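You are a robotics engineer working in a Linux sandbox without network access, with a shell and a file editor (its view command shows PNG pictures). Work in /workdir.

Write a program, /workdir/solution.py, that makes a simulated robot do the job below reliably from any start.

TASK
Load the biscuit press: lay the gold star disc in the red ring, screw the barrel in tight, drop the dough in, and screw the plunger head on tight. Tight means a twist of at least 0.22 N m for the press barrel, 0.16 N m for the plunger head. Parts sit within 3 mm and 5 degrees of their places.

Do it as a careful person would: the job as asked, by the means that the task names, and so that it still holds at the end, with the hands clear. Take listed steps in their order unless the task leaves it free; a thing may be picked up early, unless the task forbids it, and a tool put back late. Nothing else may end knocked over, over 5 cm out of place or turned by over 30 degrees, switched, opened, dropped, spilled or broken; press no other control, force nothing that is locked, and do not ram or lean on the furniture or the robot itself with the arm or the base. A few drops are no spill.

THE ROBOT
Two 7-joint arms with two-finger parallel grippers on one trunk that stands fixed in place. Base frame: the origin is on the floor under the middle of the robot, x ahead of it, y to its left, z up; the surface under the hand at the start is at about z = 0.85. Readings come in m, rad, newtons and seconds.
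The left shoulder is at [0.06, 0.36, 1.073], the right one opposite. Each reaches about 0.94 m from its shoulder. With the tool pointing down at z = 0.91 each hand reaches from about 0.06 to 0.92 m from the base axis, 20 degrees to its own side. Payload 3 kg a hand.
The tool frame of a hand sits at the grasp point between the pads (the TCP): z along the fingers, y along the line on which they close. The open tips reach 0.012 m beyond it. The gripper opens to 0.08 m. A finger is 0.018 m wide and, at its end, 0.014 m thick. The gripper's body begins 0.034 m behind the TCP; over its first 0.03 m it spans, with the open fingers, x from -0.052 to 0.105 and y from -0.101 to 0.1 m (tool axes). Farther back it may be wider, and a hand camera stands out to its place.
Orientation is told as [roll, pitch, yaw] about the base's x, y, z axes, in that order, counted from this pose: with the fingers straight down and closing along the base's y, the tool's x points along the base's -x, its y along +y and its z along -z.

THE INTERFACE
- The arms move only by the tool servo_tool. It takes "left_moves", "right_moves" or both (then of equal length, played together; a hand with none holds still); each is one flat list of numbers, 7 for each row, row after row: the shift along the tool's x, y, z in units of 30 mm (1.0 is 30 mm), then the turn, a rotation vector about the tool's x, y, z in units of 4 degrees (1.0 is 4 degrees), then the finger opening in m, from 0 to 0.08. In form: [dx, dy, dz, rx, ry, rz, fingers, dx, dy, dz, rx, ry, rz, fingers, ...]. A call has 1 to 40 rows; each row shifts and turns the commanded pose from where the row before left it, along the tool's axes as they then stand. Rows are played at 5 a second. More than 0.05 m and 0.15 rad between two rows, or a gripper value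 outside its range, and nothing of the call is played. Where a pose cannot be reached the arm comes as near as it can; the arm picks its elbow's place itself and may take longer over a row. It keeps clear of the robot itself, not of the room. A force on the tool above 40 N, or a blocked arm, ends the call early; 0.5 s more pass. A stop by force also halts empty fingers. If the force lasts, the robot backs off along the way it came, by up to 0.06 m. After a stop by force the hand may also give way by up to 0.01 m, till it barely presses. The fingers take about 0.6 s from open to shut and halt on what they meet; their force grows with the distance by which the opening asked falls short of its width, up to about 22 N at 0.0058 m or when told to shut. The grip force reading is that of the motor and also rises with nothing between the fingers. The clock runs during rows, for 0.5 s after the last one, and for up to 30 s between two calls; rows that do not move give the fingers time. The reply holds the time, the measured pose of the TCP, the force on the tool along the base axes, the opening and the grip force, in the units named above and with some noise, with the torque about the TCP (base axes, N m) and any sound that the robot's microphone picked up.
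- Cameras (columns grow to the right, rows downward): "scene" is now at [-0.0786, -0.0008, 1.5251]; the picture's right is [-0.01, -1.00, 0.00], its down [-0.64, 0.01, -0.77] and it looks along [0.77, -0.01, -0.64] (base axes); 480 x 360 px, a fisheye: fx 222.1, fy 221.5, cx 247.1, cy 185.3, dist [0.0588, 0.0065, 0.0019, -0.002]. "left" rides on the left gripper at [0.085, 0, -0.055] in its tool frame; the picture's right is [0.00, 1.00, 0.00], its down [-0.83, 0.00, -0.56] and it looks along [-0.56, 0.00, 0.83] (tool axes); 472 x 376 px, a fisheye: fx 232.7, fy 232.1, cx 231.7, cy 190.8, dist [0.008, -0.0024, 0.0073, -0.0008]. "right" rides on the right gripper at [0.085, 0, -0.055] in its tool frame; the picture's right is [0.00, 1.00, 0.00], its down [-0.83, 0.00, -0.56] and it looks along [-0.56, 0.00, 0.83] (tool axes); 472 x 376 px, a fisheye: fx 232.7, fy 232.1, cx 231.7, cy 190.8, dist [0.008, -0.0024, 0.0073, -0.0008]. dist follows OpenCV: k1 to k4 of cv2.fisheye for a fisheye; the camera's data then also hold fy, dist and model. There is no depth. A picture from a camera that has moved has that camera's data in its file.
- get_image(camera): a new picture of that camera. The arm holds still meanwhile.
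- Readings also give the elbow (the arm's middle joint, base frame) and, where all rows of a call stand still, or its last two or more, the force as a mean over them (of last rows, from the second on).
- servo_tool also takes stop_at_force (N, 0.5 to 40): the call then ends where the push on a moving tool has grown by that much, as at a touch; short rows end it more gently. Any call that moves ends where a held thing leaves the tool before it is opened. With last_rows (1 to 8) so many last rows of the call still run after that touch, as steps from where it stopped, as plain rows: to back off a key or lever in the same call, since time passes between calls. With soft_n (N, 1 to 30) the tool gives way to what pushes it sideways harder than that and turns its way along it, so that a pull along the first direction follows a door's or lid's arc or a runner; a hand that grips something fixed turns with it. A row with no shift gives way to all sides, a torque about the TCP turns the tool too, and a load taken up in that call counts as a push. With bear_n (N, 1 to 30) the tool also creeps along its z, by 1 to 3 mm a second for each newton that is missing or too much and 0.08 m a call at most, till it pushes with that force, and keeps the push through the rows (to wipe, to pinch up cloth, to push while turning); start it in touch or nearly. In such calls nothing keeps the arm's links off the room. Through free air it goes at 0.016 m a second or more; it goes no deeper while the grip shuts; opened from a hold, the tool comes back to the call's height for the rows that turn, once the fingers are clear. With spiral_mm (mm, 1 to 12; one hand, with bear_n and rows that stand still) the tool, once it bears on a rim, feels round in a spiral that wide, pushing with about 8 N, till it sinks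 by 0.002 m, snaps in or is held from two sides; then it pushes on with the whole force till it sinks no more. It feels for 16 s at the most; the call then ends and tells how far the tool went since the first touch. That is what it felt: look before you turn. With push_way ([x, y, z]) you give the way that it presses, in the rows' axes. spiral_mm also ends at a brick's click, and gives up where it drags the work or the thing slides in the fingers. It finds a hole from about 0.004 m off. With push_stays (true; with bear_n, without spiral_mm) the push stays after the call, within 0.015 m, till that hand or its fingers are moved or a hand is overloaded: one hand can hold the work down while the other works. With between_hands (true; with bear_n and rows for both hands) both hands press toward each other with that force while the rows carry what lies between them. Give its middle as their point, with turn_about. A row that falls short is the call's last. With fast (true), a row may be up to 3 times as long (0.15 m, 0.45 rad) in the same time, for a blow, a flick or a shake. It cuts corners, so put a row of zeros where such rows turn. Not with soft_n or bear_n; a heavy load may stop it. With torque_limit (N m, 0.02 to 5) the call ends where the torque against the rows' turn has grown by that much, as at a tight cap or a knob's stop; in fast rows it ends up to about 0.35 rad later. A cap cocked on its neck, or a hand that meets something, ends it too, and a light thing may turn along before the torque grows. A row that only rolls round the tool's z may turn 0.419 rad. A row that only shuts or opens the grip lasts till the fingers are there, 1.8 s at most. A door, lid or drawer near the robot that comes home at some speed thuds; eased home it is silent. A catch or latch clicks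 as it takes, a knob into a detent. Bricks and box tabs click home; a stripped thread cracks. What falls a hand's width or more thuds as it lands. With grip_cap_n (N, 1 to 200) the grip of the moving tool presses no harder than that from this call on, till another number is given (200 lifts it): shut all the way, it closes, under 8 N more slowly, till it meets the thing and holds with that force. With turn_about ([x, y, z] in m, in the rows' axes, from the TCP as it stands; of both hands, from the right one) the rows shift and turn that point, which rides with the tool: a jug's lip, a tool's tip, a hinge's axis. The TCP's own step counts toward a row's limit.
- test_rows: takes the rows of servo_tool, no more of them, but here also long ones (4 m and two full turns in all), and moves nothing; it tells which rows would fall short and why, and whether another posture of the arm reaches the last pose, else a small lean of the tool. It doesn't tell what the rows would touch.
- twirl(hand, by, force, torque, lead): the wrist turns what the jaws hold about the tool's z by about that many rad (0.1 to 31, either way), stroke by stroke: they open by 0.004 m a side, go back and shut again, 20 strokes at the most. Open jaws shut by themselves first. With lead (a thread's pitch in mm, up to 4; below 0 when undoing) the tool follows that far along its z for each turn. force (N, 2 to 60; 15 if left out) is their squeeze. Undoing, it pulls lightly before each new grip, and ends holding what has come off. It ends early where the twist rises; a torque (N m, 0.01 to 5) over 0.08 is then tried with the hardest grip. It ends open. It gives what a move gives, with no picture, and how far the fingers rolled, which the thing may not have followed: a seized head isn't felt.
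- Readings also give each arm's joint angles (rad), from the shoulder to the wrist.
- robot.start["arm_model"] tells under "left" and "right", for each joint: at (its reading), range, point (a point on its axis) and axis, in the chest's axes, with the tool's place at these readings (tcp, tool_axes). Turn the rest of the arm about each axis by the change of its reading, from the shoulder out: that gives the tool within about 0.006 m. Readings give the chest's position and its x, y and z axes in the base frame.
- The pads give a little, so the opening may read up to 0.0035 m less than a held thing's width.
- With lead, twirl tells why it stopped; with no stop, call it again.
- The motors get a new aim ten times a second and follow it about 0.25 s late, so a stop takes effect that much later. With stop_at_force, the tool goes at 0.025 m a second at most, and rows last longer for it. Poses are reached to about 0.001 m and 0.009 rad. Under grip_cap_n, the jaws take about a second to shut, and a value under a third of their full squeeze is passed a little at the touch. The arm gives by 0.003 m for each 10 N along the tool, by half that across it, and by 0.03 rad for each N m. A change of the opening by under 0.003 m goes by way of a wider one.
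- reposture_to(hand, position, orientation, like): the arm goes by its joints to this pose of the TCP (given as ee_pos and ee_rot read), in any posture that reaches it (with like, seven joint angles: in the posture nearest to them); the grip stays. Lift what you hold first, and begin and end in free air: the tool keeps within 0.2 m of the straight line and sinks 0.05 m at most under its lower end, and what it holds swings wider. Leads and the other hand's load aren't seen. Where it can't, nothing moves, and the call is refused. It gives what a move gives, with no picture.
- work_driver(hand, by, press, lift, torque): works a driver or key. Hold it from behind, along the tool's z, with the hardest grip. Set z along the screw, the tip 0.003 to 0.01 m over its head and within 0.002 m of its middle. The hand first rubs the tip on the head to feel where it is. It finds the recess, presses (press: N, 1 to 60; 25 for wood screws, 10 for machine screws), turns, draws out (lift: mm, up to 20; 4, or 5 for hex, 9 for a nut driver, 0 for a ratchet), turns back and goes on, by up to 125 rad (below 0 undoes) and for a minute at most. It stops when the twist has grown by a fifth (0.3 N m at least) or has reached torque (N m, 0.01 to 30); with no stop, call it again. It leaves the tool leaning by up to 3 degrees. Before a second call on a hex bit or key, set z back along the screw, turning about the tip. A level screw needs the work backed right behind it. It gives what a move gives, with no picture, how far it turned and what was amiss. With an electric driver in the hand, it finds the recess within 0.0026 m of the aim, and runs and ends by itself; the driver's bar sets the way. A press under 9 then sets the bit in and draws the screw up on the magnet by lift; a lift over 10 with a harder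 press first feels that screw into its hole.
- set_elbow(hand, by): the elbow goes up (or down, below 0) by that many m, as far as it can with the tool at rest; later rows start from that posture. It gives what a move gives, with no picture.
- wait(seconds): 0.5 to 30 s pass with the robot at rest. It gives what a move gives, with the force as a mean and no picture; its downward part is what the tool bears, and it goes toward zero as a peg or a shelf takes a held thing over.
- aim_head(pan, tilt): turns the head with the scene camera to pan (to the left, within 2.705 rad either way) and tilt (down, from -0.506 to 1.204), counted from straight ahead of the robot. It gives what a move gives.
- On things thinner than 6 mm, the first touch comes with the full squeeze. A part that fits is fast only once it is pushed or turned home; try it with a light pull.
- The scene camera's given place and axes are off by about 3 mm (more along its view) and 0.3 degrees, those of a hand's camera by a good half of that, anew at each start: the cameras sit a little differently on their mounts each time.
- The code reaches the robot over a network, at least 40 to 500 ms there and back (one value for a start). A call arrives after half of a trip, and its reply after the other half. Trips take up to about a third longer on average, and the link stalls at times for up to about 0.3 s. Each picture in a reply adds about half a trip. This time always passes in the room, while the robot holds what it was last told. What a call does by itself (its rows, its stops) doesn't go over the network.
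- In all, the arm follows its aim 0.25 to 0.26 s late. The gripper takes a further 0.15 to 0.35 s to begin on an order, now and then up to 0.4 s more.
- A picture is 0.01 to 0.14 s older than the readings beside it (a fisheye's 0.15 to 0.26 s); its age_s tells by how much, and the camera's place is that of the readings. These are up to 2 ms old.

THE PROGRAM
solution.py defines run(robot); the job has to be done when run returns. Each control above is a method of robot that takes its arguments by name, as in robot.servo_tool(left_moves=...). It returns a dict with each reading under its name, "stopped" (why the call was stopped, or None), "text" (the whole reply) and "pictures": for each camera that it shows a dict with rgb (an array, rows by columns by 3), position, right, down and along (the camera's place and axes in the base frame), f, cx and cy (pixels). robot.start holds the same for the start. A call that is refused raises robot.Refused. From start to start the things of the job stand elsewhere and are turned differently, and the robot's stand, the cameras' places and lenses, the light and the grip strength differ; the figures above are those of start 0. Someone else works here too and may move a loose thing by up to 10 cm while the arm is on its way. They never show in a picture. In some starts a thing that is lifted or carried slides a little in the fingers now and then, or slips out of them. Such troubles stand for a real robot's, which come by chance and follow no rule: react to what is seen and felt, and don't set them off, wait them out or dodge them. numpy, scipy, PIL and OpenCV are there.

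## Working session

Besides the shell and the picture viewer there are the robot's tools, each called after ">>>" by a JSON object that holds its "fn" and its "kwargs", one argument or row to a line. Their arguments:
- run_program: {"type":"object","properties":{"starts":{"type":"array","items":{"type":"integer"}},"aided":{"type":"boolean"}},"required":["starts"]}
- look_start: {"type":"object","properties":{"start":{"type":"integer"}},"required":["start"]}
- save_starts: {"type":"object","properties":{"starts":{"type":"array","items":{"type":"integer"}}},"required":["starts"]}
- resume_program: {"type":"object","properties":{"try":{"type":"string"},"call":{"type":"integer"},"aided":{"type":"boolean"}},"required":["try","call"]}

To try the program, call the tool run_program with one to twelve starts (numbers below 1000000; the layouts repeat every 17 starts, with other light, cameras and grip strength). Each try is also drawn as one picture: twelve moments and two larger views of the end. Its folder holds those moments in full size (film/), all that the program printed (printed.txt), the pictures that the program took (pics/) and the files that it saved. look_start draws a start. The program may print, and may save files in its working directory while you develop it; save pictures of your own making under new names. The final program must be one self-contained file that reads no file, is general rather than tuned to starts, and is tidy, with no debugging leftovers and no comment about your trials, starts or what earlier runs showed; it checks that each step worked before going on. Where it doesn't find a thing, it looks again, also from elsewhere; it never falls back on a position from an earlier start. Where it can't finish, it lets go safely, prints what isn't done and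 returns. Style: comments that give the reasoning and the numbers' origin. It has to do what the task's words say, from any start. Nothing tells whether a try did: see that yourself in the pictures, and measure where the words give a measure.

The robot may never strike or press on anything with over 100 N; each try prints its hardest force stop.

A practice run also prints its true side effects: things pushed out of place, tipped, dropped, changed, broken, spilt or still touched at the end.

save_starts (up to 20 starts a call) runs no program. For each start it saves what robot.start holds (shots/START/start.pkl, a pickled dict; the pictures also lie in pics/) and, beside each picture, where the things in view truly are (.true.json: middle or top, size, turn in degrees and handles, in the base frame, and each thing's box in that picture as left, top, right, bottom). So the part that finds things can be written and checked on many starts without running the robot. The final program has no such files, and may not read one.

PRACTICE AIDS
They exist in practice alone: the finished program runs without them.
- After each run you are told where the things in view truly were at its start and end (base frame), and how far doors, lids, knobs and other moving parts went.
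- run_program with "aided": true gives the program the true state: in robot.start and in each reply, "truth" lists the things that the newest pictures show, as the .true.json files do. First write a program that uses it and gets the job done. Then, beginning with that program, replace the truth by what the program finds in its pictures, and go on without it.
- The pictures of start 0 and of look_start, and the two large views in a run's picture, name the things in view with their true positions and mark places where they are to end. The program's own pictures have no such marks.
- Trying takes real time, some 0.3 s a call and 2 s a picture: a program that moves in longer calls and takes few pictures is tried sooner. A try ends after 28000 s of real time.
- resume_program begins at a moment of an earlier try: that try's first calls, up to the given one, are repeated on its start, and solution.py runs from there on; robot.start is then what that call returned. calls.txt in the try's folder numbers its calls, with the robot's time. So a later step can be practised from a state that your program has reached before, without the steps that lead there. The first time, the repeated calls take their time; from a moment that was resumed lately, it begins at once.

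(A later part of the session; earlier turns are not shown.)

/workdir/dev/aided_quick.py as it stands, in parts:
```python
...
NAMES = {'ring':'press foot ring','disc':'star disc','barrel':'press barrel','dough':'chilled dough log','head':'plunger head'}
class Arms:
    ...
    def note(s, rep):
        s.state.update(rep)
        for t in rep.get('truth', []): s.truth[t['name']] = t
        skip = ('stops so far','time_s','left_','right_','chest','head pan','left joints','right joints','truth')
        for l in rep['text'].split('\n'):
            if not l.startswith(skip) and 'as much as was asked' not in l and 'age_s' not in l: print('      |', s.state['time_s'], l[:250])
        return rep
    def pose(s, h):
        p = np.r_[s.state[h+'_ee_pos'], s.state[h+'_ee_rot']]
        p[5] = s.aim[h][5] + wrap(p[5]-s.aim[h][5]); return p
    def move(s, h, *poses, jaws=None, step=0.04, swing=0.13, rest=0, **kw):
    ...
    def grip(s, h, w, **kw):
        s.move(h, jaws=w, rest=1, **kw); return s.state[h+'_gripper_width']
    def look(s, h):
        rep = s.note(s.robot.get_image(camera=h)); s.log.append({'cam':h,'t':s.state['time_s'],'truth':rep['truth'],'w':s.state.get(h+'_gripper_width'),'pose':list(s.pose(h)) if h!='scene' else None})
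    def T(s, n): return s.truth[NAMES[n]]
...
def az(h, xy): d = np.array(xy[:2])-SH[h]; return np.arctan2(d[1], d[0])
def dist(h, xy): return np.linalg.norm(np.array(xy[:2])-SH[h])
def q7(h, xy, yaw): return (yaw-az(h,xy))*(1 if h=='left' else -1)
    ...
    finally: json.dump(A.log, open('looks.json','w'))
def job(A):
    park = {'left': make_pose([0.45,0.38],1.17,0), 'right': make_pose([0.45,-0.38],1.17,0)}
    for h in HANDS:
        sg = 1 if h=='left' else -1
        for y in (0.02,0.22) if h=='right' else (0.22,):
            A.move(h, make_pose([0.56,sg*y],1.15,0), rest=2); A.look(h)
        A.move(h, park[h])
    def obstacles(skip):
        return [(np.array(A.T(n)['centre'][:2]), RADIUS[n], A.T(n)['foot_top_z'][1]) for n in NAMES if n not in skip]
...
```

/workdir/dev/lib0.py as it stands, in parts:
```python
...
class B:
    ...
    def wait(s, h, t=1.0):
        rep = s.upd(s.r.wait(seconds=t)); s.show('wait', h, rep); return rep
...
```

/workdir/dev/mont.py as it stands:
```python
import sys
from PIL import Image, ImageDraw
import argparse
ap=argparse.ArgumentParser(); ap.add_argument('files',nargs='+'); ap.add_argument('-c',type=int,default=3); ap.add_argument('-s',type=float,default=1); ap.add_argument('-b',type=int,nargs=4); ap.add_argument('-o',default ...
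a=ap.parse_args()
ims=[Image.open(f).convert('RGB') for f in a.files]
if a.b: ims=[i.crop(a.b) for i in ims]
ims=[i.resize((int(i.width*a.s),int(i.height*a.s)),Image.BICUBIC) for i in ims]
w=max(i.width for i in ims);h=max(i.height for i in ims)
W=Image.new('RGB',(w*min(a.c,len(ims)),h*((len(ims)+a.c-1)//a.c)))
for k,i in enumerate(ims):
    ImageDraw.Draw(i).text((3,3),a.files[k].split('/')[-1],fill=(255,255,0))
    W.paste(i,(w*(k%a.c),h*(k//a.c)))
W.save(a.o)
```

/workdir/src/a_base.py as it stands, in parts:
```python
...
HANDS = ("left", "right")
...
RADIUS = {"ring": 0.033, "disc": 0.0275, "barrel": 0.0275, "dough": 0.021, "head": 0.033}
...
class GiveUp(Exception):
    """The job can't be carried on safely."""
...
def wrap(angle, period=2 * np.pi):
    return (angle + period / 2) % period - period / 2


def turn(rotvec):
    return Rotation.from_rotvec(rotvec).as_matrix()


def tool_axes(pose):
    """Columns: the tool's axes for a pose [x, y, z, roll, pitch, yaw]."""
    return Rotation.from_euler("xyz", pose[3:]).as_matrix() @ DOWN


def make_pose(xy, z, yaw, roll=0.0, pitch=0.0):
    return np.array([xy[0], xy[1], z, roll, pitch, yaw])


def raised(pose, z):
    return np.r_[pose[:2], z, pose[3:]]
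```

View /tmp/m.png

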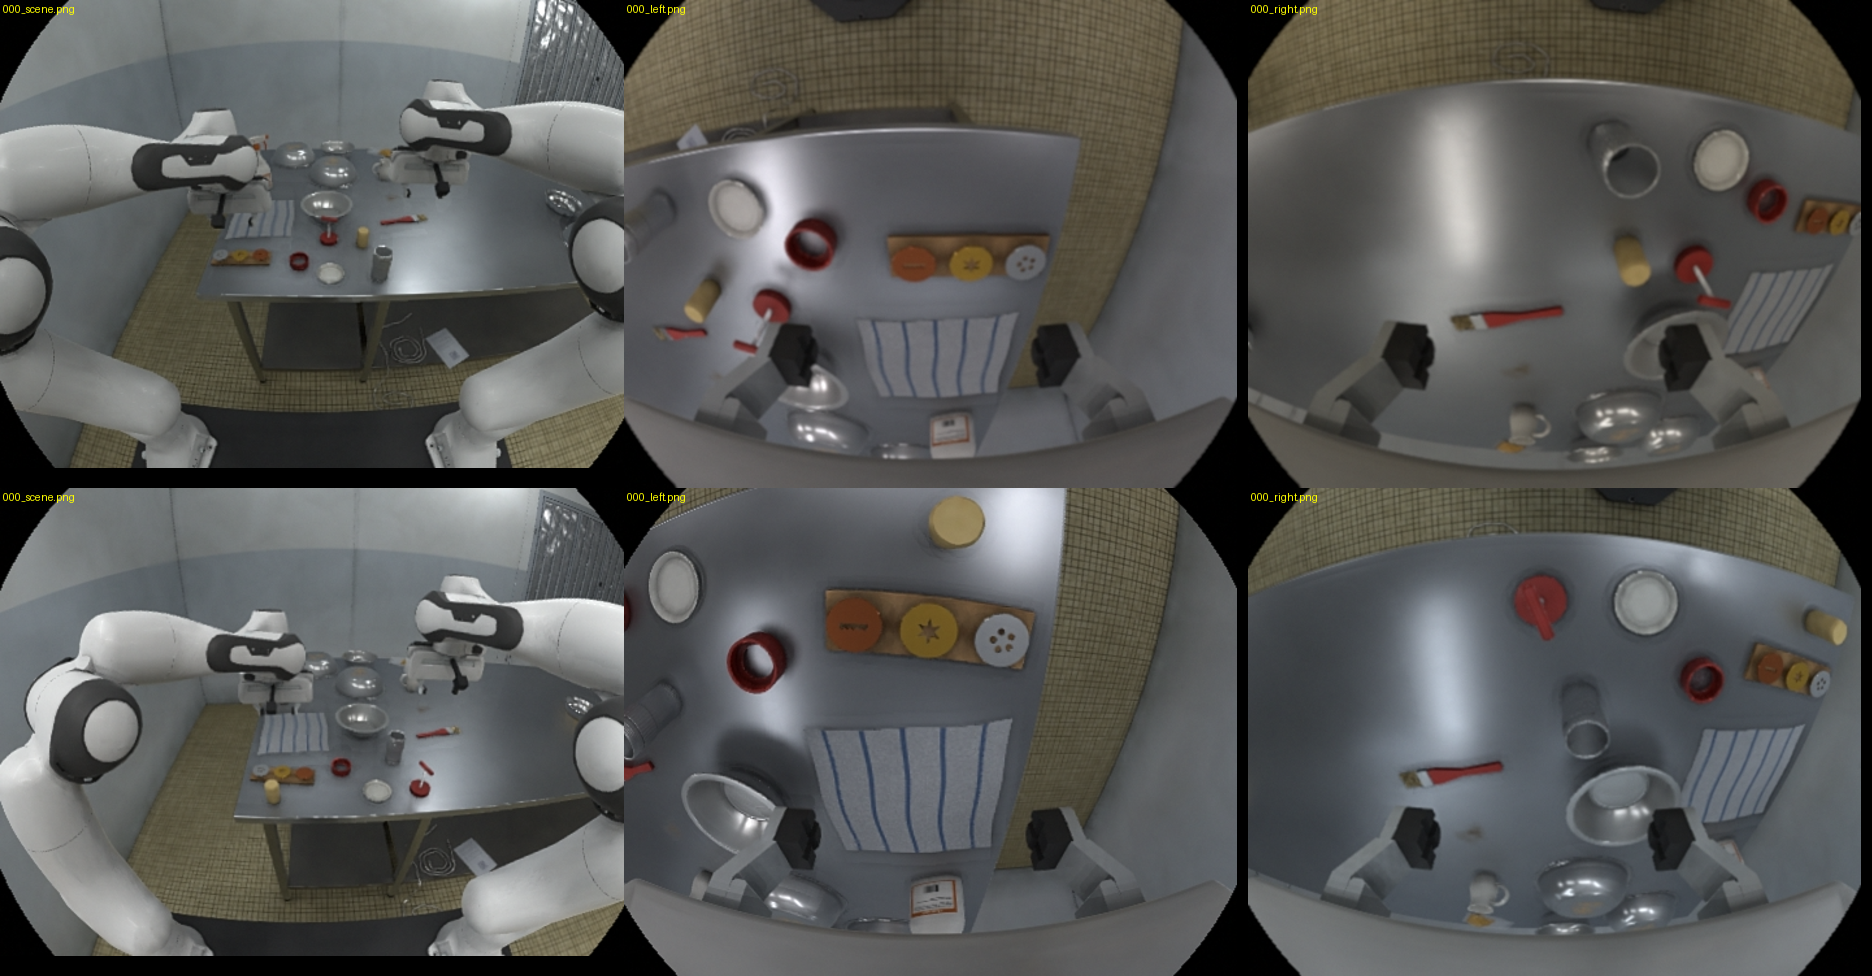

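```bash
cd /workdir; df -h . | tail -1; ls runs/016_start1/pics/*.png | head -100 | xargs -n1 basename | tr '\n' ' '; python3 dev/mont.py $(ls runs/016_start1/pics/*.png | sed -n '4,6p;7,9p;13,15p;19,27p;28,29p') -c 5 -s 0.82
```

```text
/dev/vda        252G  1.5G   80G   2% /
000_left.png 000_right.png 000_scene.png 002_left.png 006_right.png 008_right.png 013_left.png 016_left.png 018_left.png 020_left.png 023_left.png 025_left.png 028_left.png 030_left.png 032_left.png 035_left.png 037_left.png 039_left.png 043_left.png 045_left.png 047_left.png 050_left.png 052_left.png 054_left.png 057_left.png 059_left.png 061_left.png 064_left.png 066_left.png 068_left.png 072_left.png 074_left.png 076_left.png 079_left.png 081_left.png 084_left.png 086_left.png 088_left.png 091_left.png 094_left.png 099_left.png 103_left.png 108_left.png 112_left.png 117_left.png 121_left.png 126_left.png 138_left.png 142_left.png 144_left.png 147_left.png 151_right.png 154_right.png 156_right.png 158_right.png 160_right.png 162_right.png 165_right.png 167_right.png 169_right.png 171_right.png 173_right.png 175_right.png 179_right.png 181_right.png 183_right.png 185_right.png 187_right.png 190_right.png 192_right.png 194_right.png 196_right.png 198_right.png 203_right.png 206_right.png 211_right.png 215_right.png 219_right.png 223_right.png 227_right.png 230_right.png 235_right.png 238_right.png 243_right.png 255_right.png 259_right.png 261_right.png 263_right.png 265_right.png 266_scene.png 
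```

View /tmp/m.png

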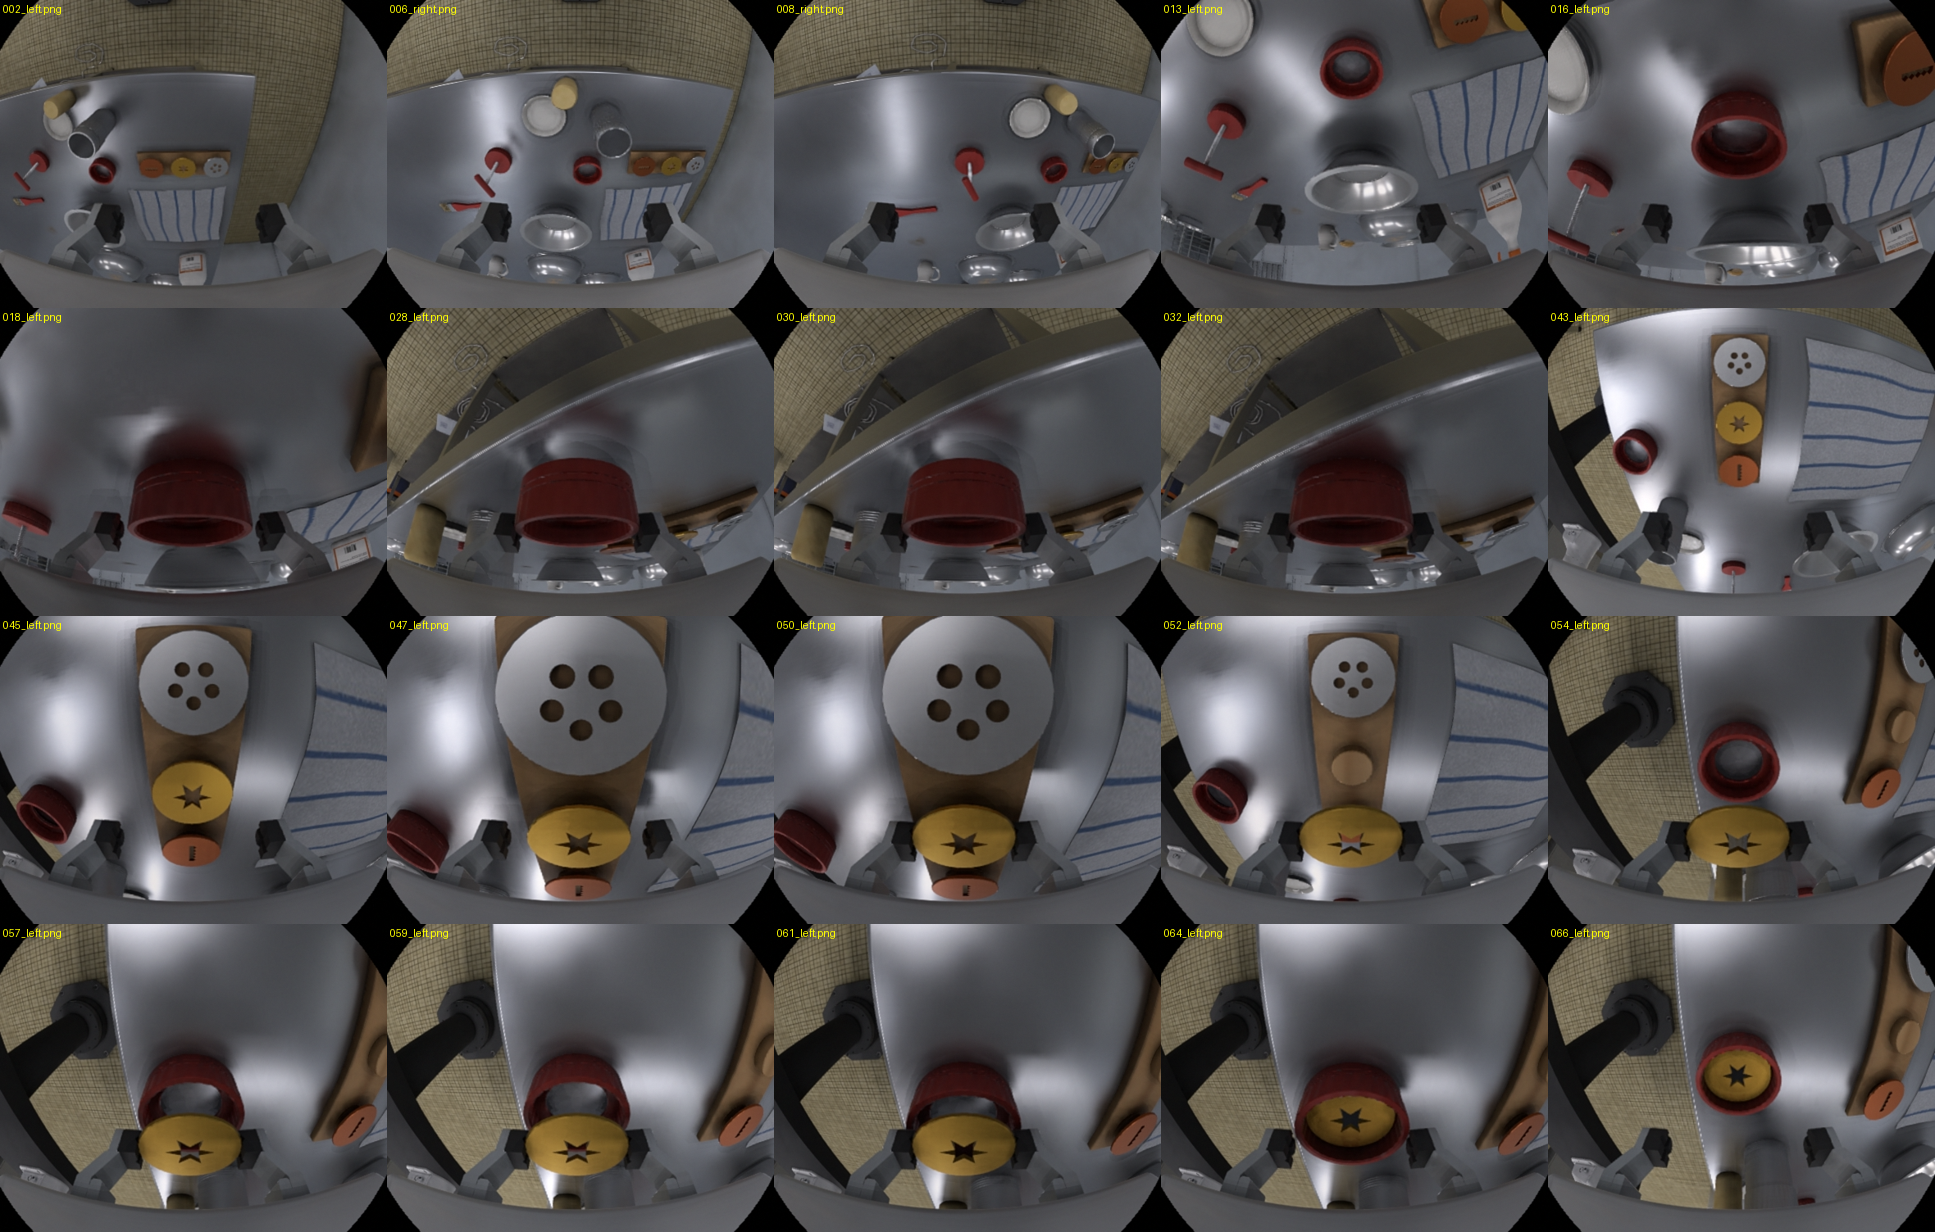

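```bash
cd /workdir; P=runs/016_start1/pics; python3 dev/mont.py $P/{072,074,076,081,084,086,091,094,099,138,142,144}_left.png -c 4 -s 1.02 -o /tmp/m.png;  python3 dev/mont.py $P/{151,154,160,162,165,171,175,179,181,187,190,192,198,203,259,261}_right.png -c 4 -s 1.02 -o /tmp/m2.png
```

```text
(no output)
```

View /tmp/m.png

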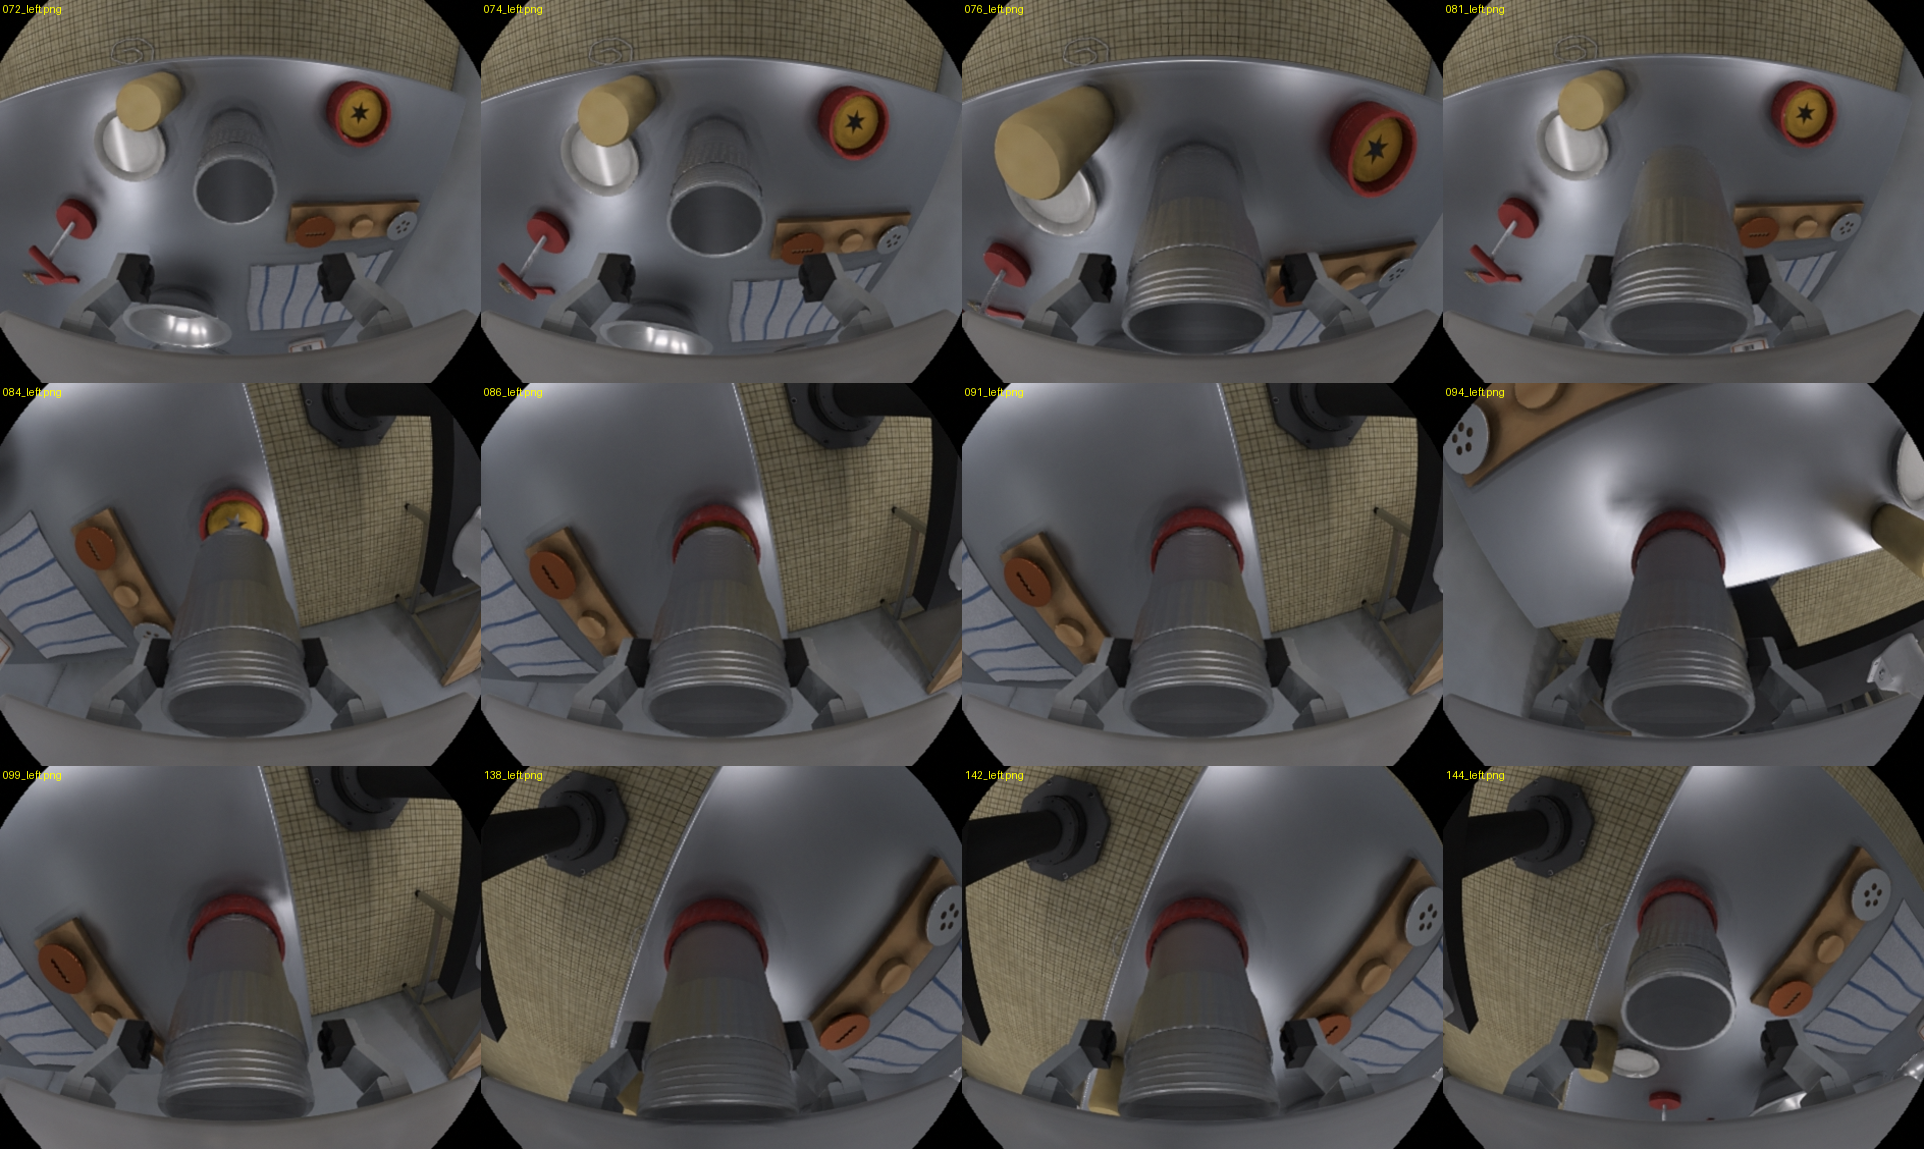

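View /tmp/m2.png

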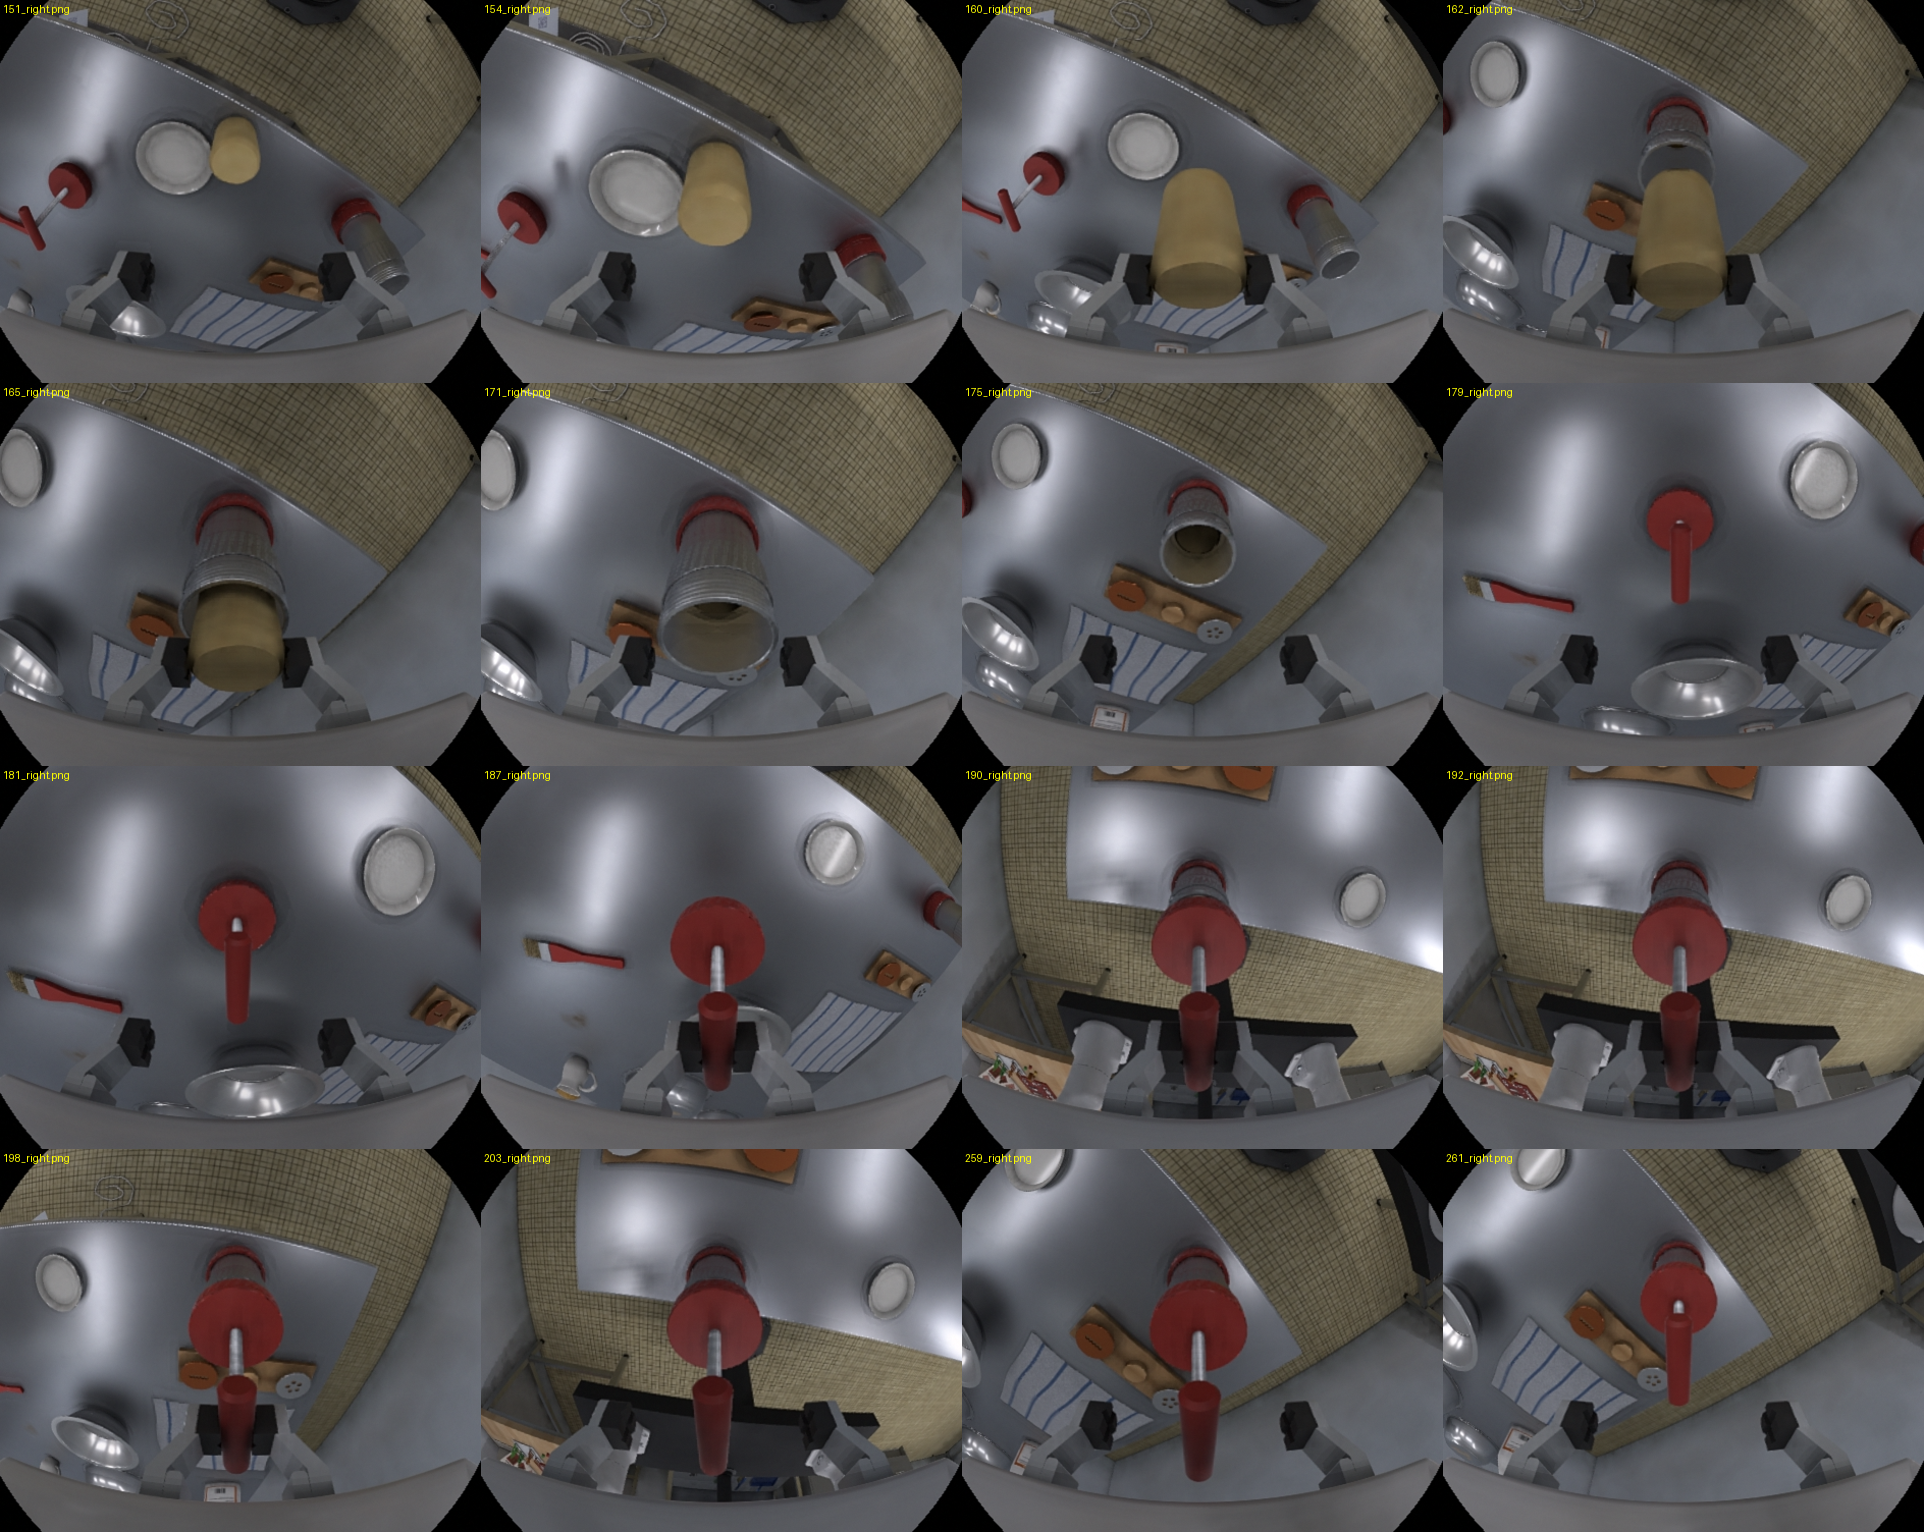

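```bash
cd /workdir; python3 - <<'E'
s=open('dev/aided_quick.py').read()
s=s.replace("and 'age_s' not in l:", "and 'age_s' not in l and 'taken' not in l:")
s=s.replace("def look(s, h):","def look(s, h, tag=''):").replace("{'cam':h,","{'cam':h,'tag':tag,")
head=s[:s.index("def job(A):")]
job='''
class Lost(Exception): pass
def job(A):
    park = {'left': make_pose([0.45,0.40],1.17,0), 'right': make_pose([0.45,-0.40],1.17,0)}
    A.move('right', park['right'])
    for h in HANDS:
        sg = 1 if h=='left' else -1
        for y in (0.09,0.27):
            A.move(h, make_pose([0.58,sg*y],1.15,0), rest=2); A.look(h,'survey')
        A.move(h, park[h])
    def obstacles(skip):
        return [(np.array(A.T(n)['centre'][:2]), RADIUS[n], A.T(n)['foot_top_z'][1]) for n in NAMES if n not in skip]
    def clear(xy, z, yaw, skip):
        pts = [(x,y,0.034) for x in (-.03,.03) for y in np.linspace(-.104,.104,9)]+[(x,0,0.044) for x in (-.055,.06,.09,.115)]+[(0,y,-0.012) for y in (-.056,.056)]
        P = np.array(pts); c,s_=np.cos(yaw),np.sin(yaw); Q = np.c_[-c*P[:,0]-s_*P[:,1], -s_*P[:,0]+c*P[:,1]]+xy
        ob = obstacles(skip)+[(np.array(A.truth['dough dish']['centre'][:2]),0.044,0.864)]
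        return min([0.025]+[np.min(np.maximum(np.linalg.norm(Q-o,axis=1)-r, (z+P[:,2]-t)*2)) for o,r,t in ob])
    def inhand(h, n, tag):
        A.look(h,tag+' '+n)
        t = A.T(n); p = A.pose(h); d = tool_axes(p).T@(np.array(t['centre'])-p[:3])
        if tag=='gripped': A.d0=d; A.tilt0=t['tilt']; A.t0=A.state['time_s']; A.p0=p
        if np.linalg.norm(d-A.d0)>0.0025 or abs(t['tilt']-A.tilt0)>1.5 or np.linalg.norm(d[:2])>0.003:
            print('  INHAND', n, tag, np.round(d*1000), 'was', np.round(A.d0*1000), 'tilt', t['tilt'], 'w', A.state[h+'_gripper_width'], 't', round(A.state['time_s']-A.t0,1))
        if np.linalg.norm(d[:2])>0.03 or A.state[h+'_gripper_width']<0.005:
            A.note(A.robot.wait(seconds=2)); A.move(h, raised(A.aim[h],1.12), rest=2, jaws=0.08); A.look(h,'lost '+n); A.look('scene','lost')
            t=A.T(n); print('  LOST', n, tag, 'from',A.p0[:3],'hand',p[:3],'now',t['centre'],'tilt',t['tilt'])
            if t['tilt']>5 or abs(t['foot_top_z'][0]-0.85)>0.003: raise GiveUp('lying')
            raise Lost
    def use(h):
        o = 'left' if h=='right' else 'right'
        if np.linalg.norm(A.aim[o]-park[o])>0.01: A.move(o, raised(A.aim[o],max(A.aim[o][2],1.05)), park[o])
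    def pick(n, depth, yaws=None):
        h = min(HANDS, key=lambda h: dist(h, A.T(n)['centre'])); use(h)
        for k in range(4):
            t = A.T(n); xy = np.array(t['centre'][:2]); z = t['foot_top_z'][1]-depth
            if n=='disc' and z<0.87: z=0.8625
            far = dist(h,xy)>0.77
            ys = np.radians(np.arange(-270,271,15)) if yaws is None else np.radians(t['yaw']+np.arange(-720,720,180))
            if far and yaws is None: ys=[az(h,xy)]
            ys = [y for y in ys if -3.2<q7(h,xy,y)<1.7]
            yaw = max(ys, key=lambda y: clear(xy,z,y,[n])-0.001*abs(y-az(h,xy)))
            if clear(xy,z,yaw,[n])<0.01 or far: print('  pick',n,'clear',clear(xy,z,yaw,[n]),'dist',dist(h,xy))
            g = make_pose(xy,z,yaw,pitch=-0.35*far*np.cos(yaw-az(h,xy)),roll=0.35*far*np.sin(yaw-az(h,xy)))
            if far:
                R=turn(0.35*np.array([np.sin(az(h,xy)),-np.cos(az(h,xy)),0]))@Rotation.from_euler('z',yaw).as_matrix(); e=Rotation.from_matrix(R).as_euler('xyz'); g[3:]=e[0],e[1],yaw+wrap(e[2]-yaw)
            if np.linalg.norm(A.aim[h][:2]-xy)>0.01: A.move(h, raised(A.aim[h],max(1.03,A.aim[h][2])))
            moved=False
            for zz in (1.03, t['foot_top_z'][1]+0.03, z):
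                A.move(h, raised(g,zz), step=0.04 if zz>z else 0.015, rest=2, jaws=0.08); A.look(h,'approach '+n)
                if np.linalg.norm(np.array(A.T(n)['centre'][:2])-xy)>0.003:
                    print('  MOVED', n, 'at hand z', zz, xy, A.T(n)['centre'], A.T(n)['yaw']-t['yaw']); moved=True; A.move(h, raised(g,1.03)); break
            if not moved: break
        w = A.grip(h, 0.0); inhand(h,n,'gripped'); return h
    def carry(h, n, to, foot, yaw=None):
        p = A.aim[h]; lift = p[2]-A.T(n)['foot_top_z'][0]
        for k in range(3):
            xy = np.array(A.T(to)['centre'][:2]) if isinstance(to,str) else to
            p = A.aim[h]; tops=[0.875]
            for o,r,t in obstacles([n]):
                u=np.clip((o-p[:2])@(xy-p[:2])/max(1e-9,(xy-p[:2])@(xy-p[:2])),0,1); d=np.linalg.norm(p[:2]+u*(xy-p[:2])-o)
                if d<r+0.07: tops.append(t)
                elif d<r+0.12: tops.append(t-lift-0.034)
            z = max(tops)+0.02+lift
            y = yaw if yaw is not None else max([y for y in np.radians(np.arange(-270,271,15)) if -3.2<q7(h,xy,y)<1.7], key=lambda y: clear(xy,foot+lift,y,[n,to] if isinstance(to,str) else [n])-0.001*abs(y-p[5]))
            st=A.move(h, raised(p,z), step=0.025, rest=2); inhand(h,n,'lifted')
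            R=Rotation.from_euler('z',y-p[5])*Rotation.from_euler('xyz',p[3:]); e=R.as_euler('xyz')
            g = make_pose(xy,z,y+wrap(e[2]-y),e[0],e[1])
            st=A.move(h, g, step=0.025, swing=0.1, rest=2); inhand(h,n,'carried')
            if not isinstance(to,str) or np.linalg.norm(np.array(A.T(to)['centre'][:2])-xy)<0.003: break
            print('  MOVED target', to)
        e = xy-np.array(A.T(n)['centre'][:2]); g = A.aim[h].copy(); g[:2]+=e
        A.move(h, raised(g,foot+lift+0.012), step=0.02, rest=2); inhand(h,n,'hover')
        e = xy-np.array(A.T(n)['centre'][:2]); g = A.aim[h].copy(); g[:2]+=e
        A.move(h, g, rest=1)
        st=A.move(h, raised(g,foot+lift-0.012), step=0.003, stop_at_force=3); inhand(h,n,'touch')
    def release(h, n, w=0.08):
        A.grip(h,w); A.move(h, raised(A.aim[h],A.aim[h][2]+0.05), rest=2, jaws=0.08); A.look(h,'released '+n)
        A.move(h, raised(A.aim[h],max(1.03,A.aim[h][2]+0.03)), rest=2); A.look(h,'above '+n)
        t=A.T(n); print(' ',n,'off',np.round((np.array(t['centre'])-A.T('ring')['centre'])[:2]*1000),t['foot_top_z'],t['tilt'],'t',A.state['time_s'],'grip',A.gf)
    def do(n,depth,yaws,to,foot,w=0.08):
        for k in range(3):
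            try:
                h=pick(n,depth,yaws); A.gf=A.state[h+'_finger_force']; carry(h,n,to,foot); release(h,n,w); return
            except Lost: pass
        raise GiveUp('thrice')
    r = np.array(A.T('ring')['centre'][:2])
    if max(dist(h,r) for h in HANDS)>0.725:
        dish=np.array(A.truth['dough dish']['centre'][:2])
        obs=[(o,rr+0.03*(t>0.9)) for o,rr,t in obstacles(['ring'])]+[(dish,0.044)]+[(np.array(A.truth[k]['centre'][:2]),0.04) for k in ('ribbon disc','flower disc')]
        c=[np.array([x,y]) for x in np.arange(dish[0]-0.02,0.7,0.01) for y in np.arange(-0.2,0.2,0.01)]
        c=[p for p in c if max(dist(h,p) for h in HANDS)<0.745]
        spot=max(c,key=lambda p:min(0.075,min(np.linalg.norm(p-o)-rr for o,rr in obs))-0.02*max(dist(h,p) for h in HANDS))
        print('spot',spot,min(np.linalg.norm(spot-o)-rr for o,rr in obs))
        do('ring',-0.002,None,spot,0.85)
    for h in ('right','left'):
        use(h); xy=np.array(A.T('ring')['centre'][:2]); a=az(h,xy)
        A.move(h, raised(A.aim[h],max(1.03,A.aim[h][2])))
        for dy,z in ((1.5,1.02),(-0.6,1.02),(-2.7,1.02)):
            A.move(h, make_pose(xy,z,a+dy*(1 if h=='left' else -1)), rest=2); A.look(h,'calib')
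    do('disc',-0.0015,1,'ring',0.8845,0.066)
    do('barrel',0.022,None,'ring',0.874)
    do('dough',0.010,None,'barrel',0.935,0.06)
    do('head',0.006,1,'barrel',0.981)
'''
open('dev/aided_stats.py','w').write(head+job)
E
cat src/a_base.py dev/aided_stats.py > solution.py; python3 -c "import solution"
```

```text
(no output)
```

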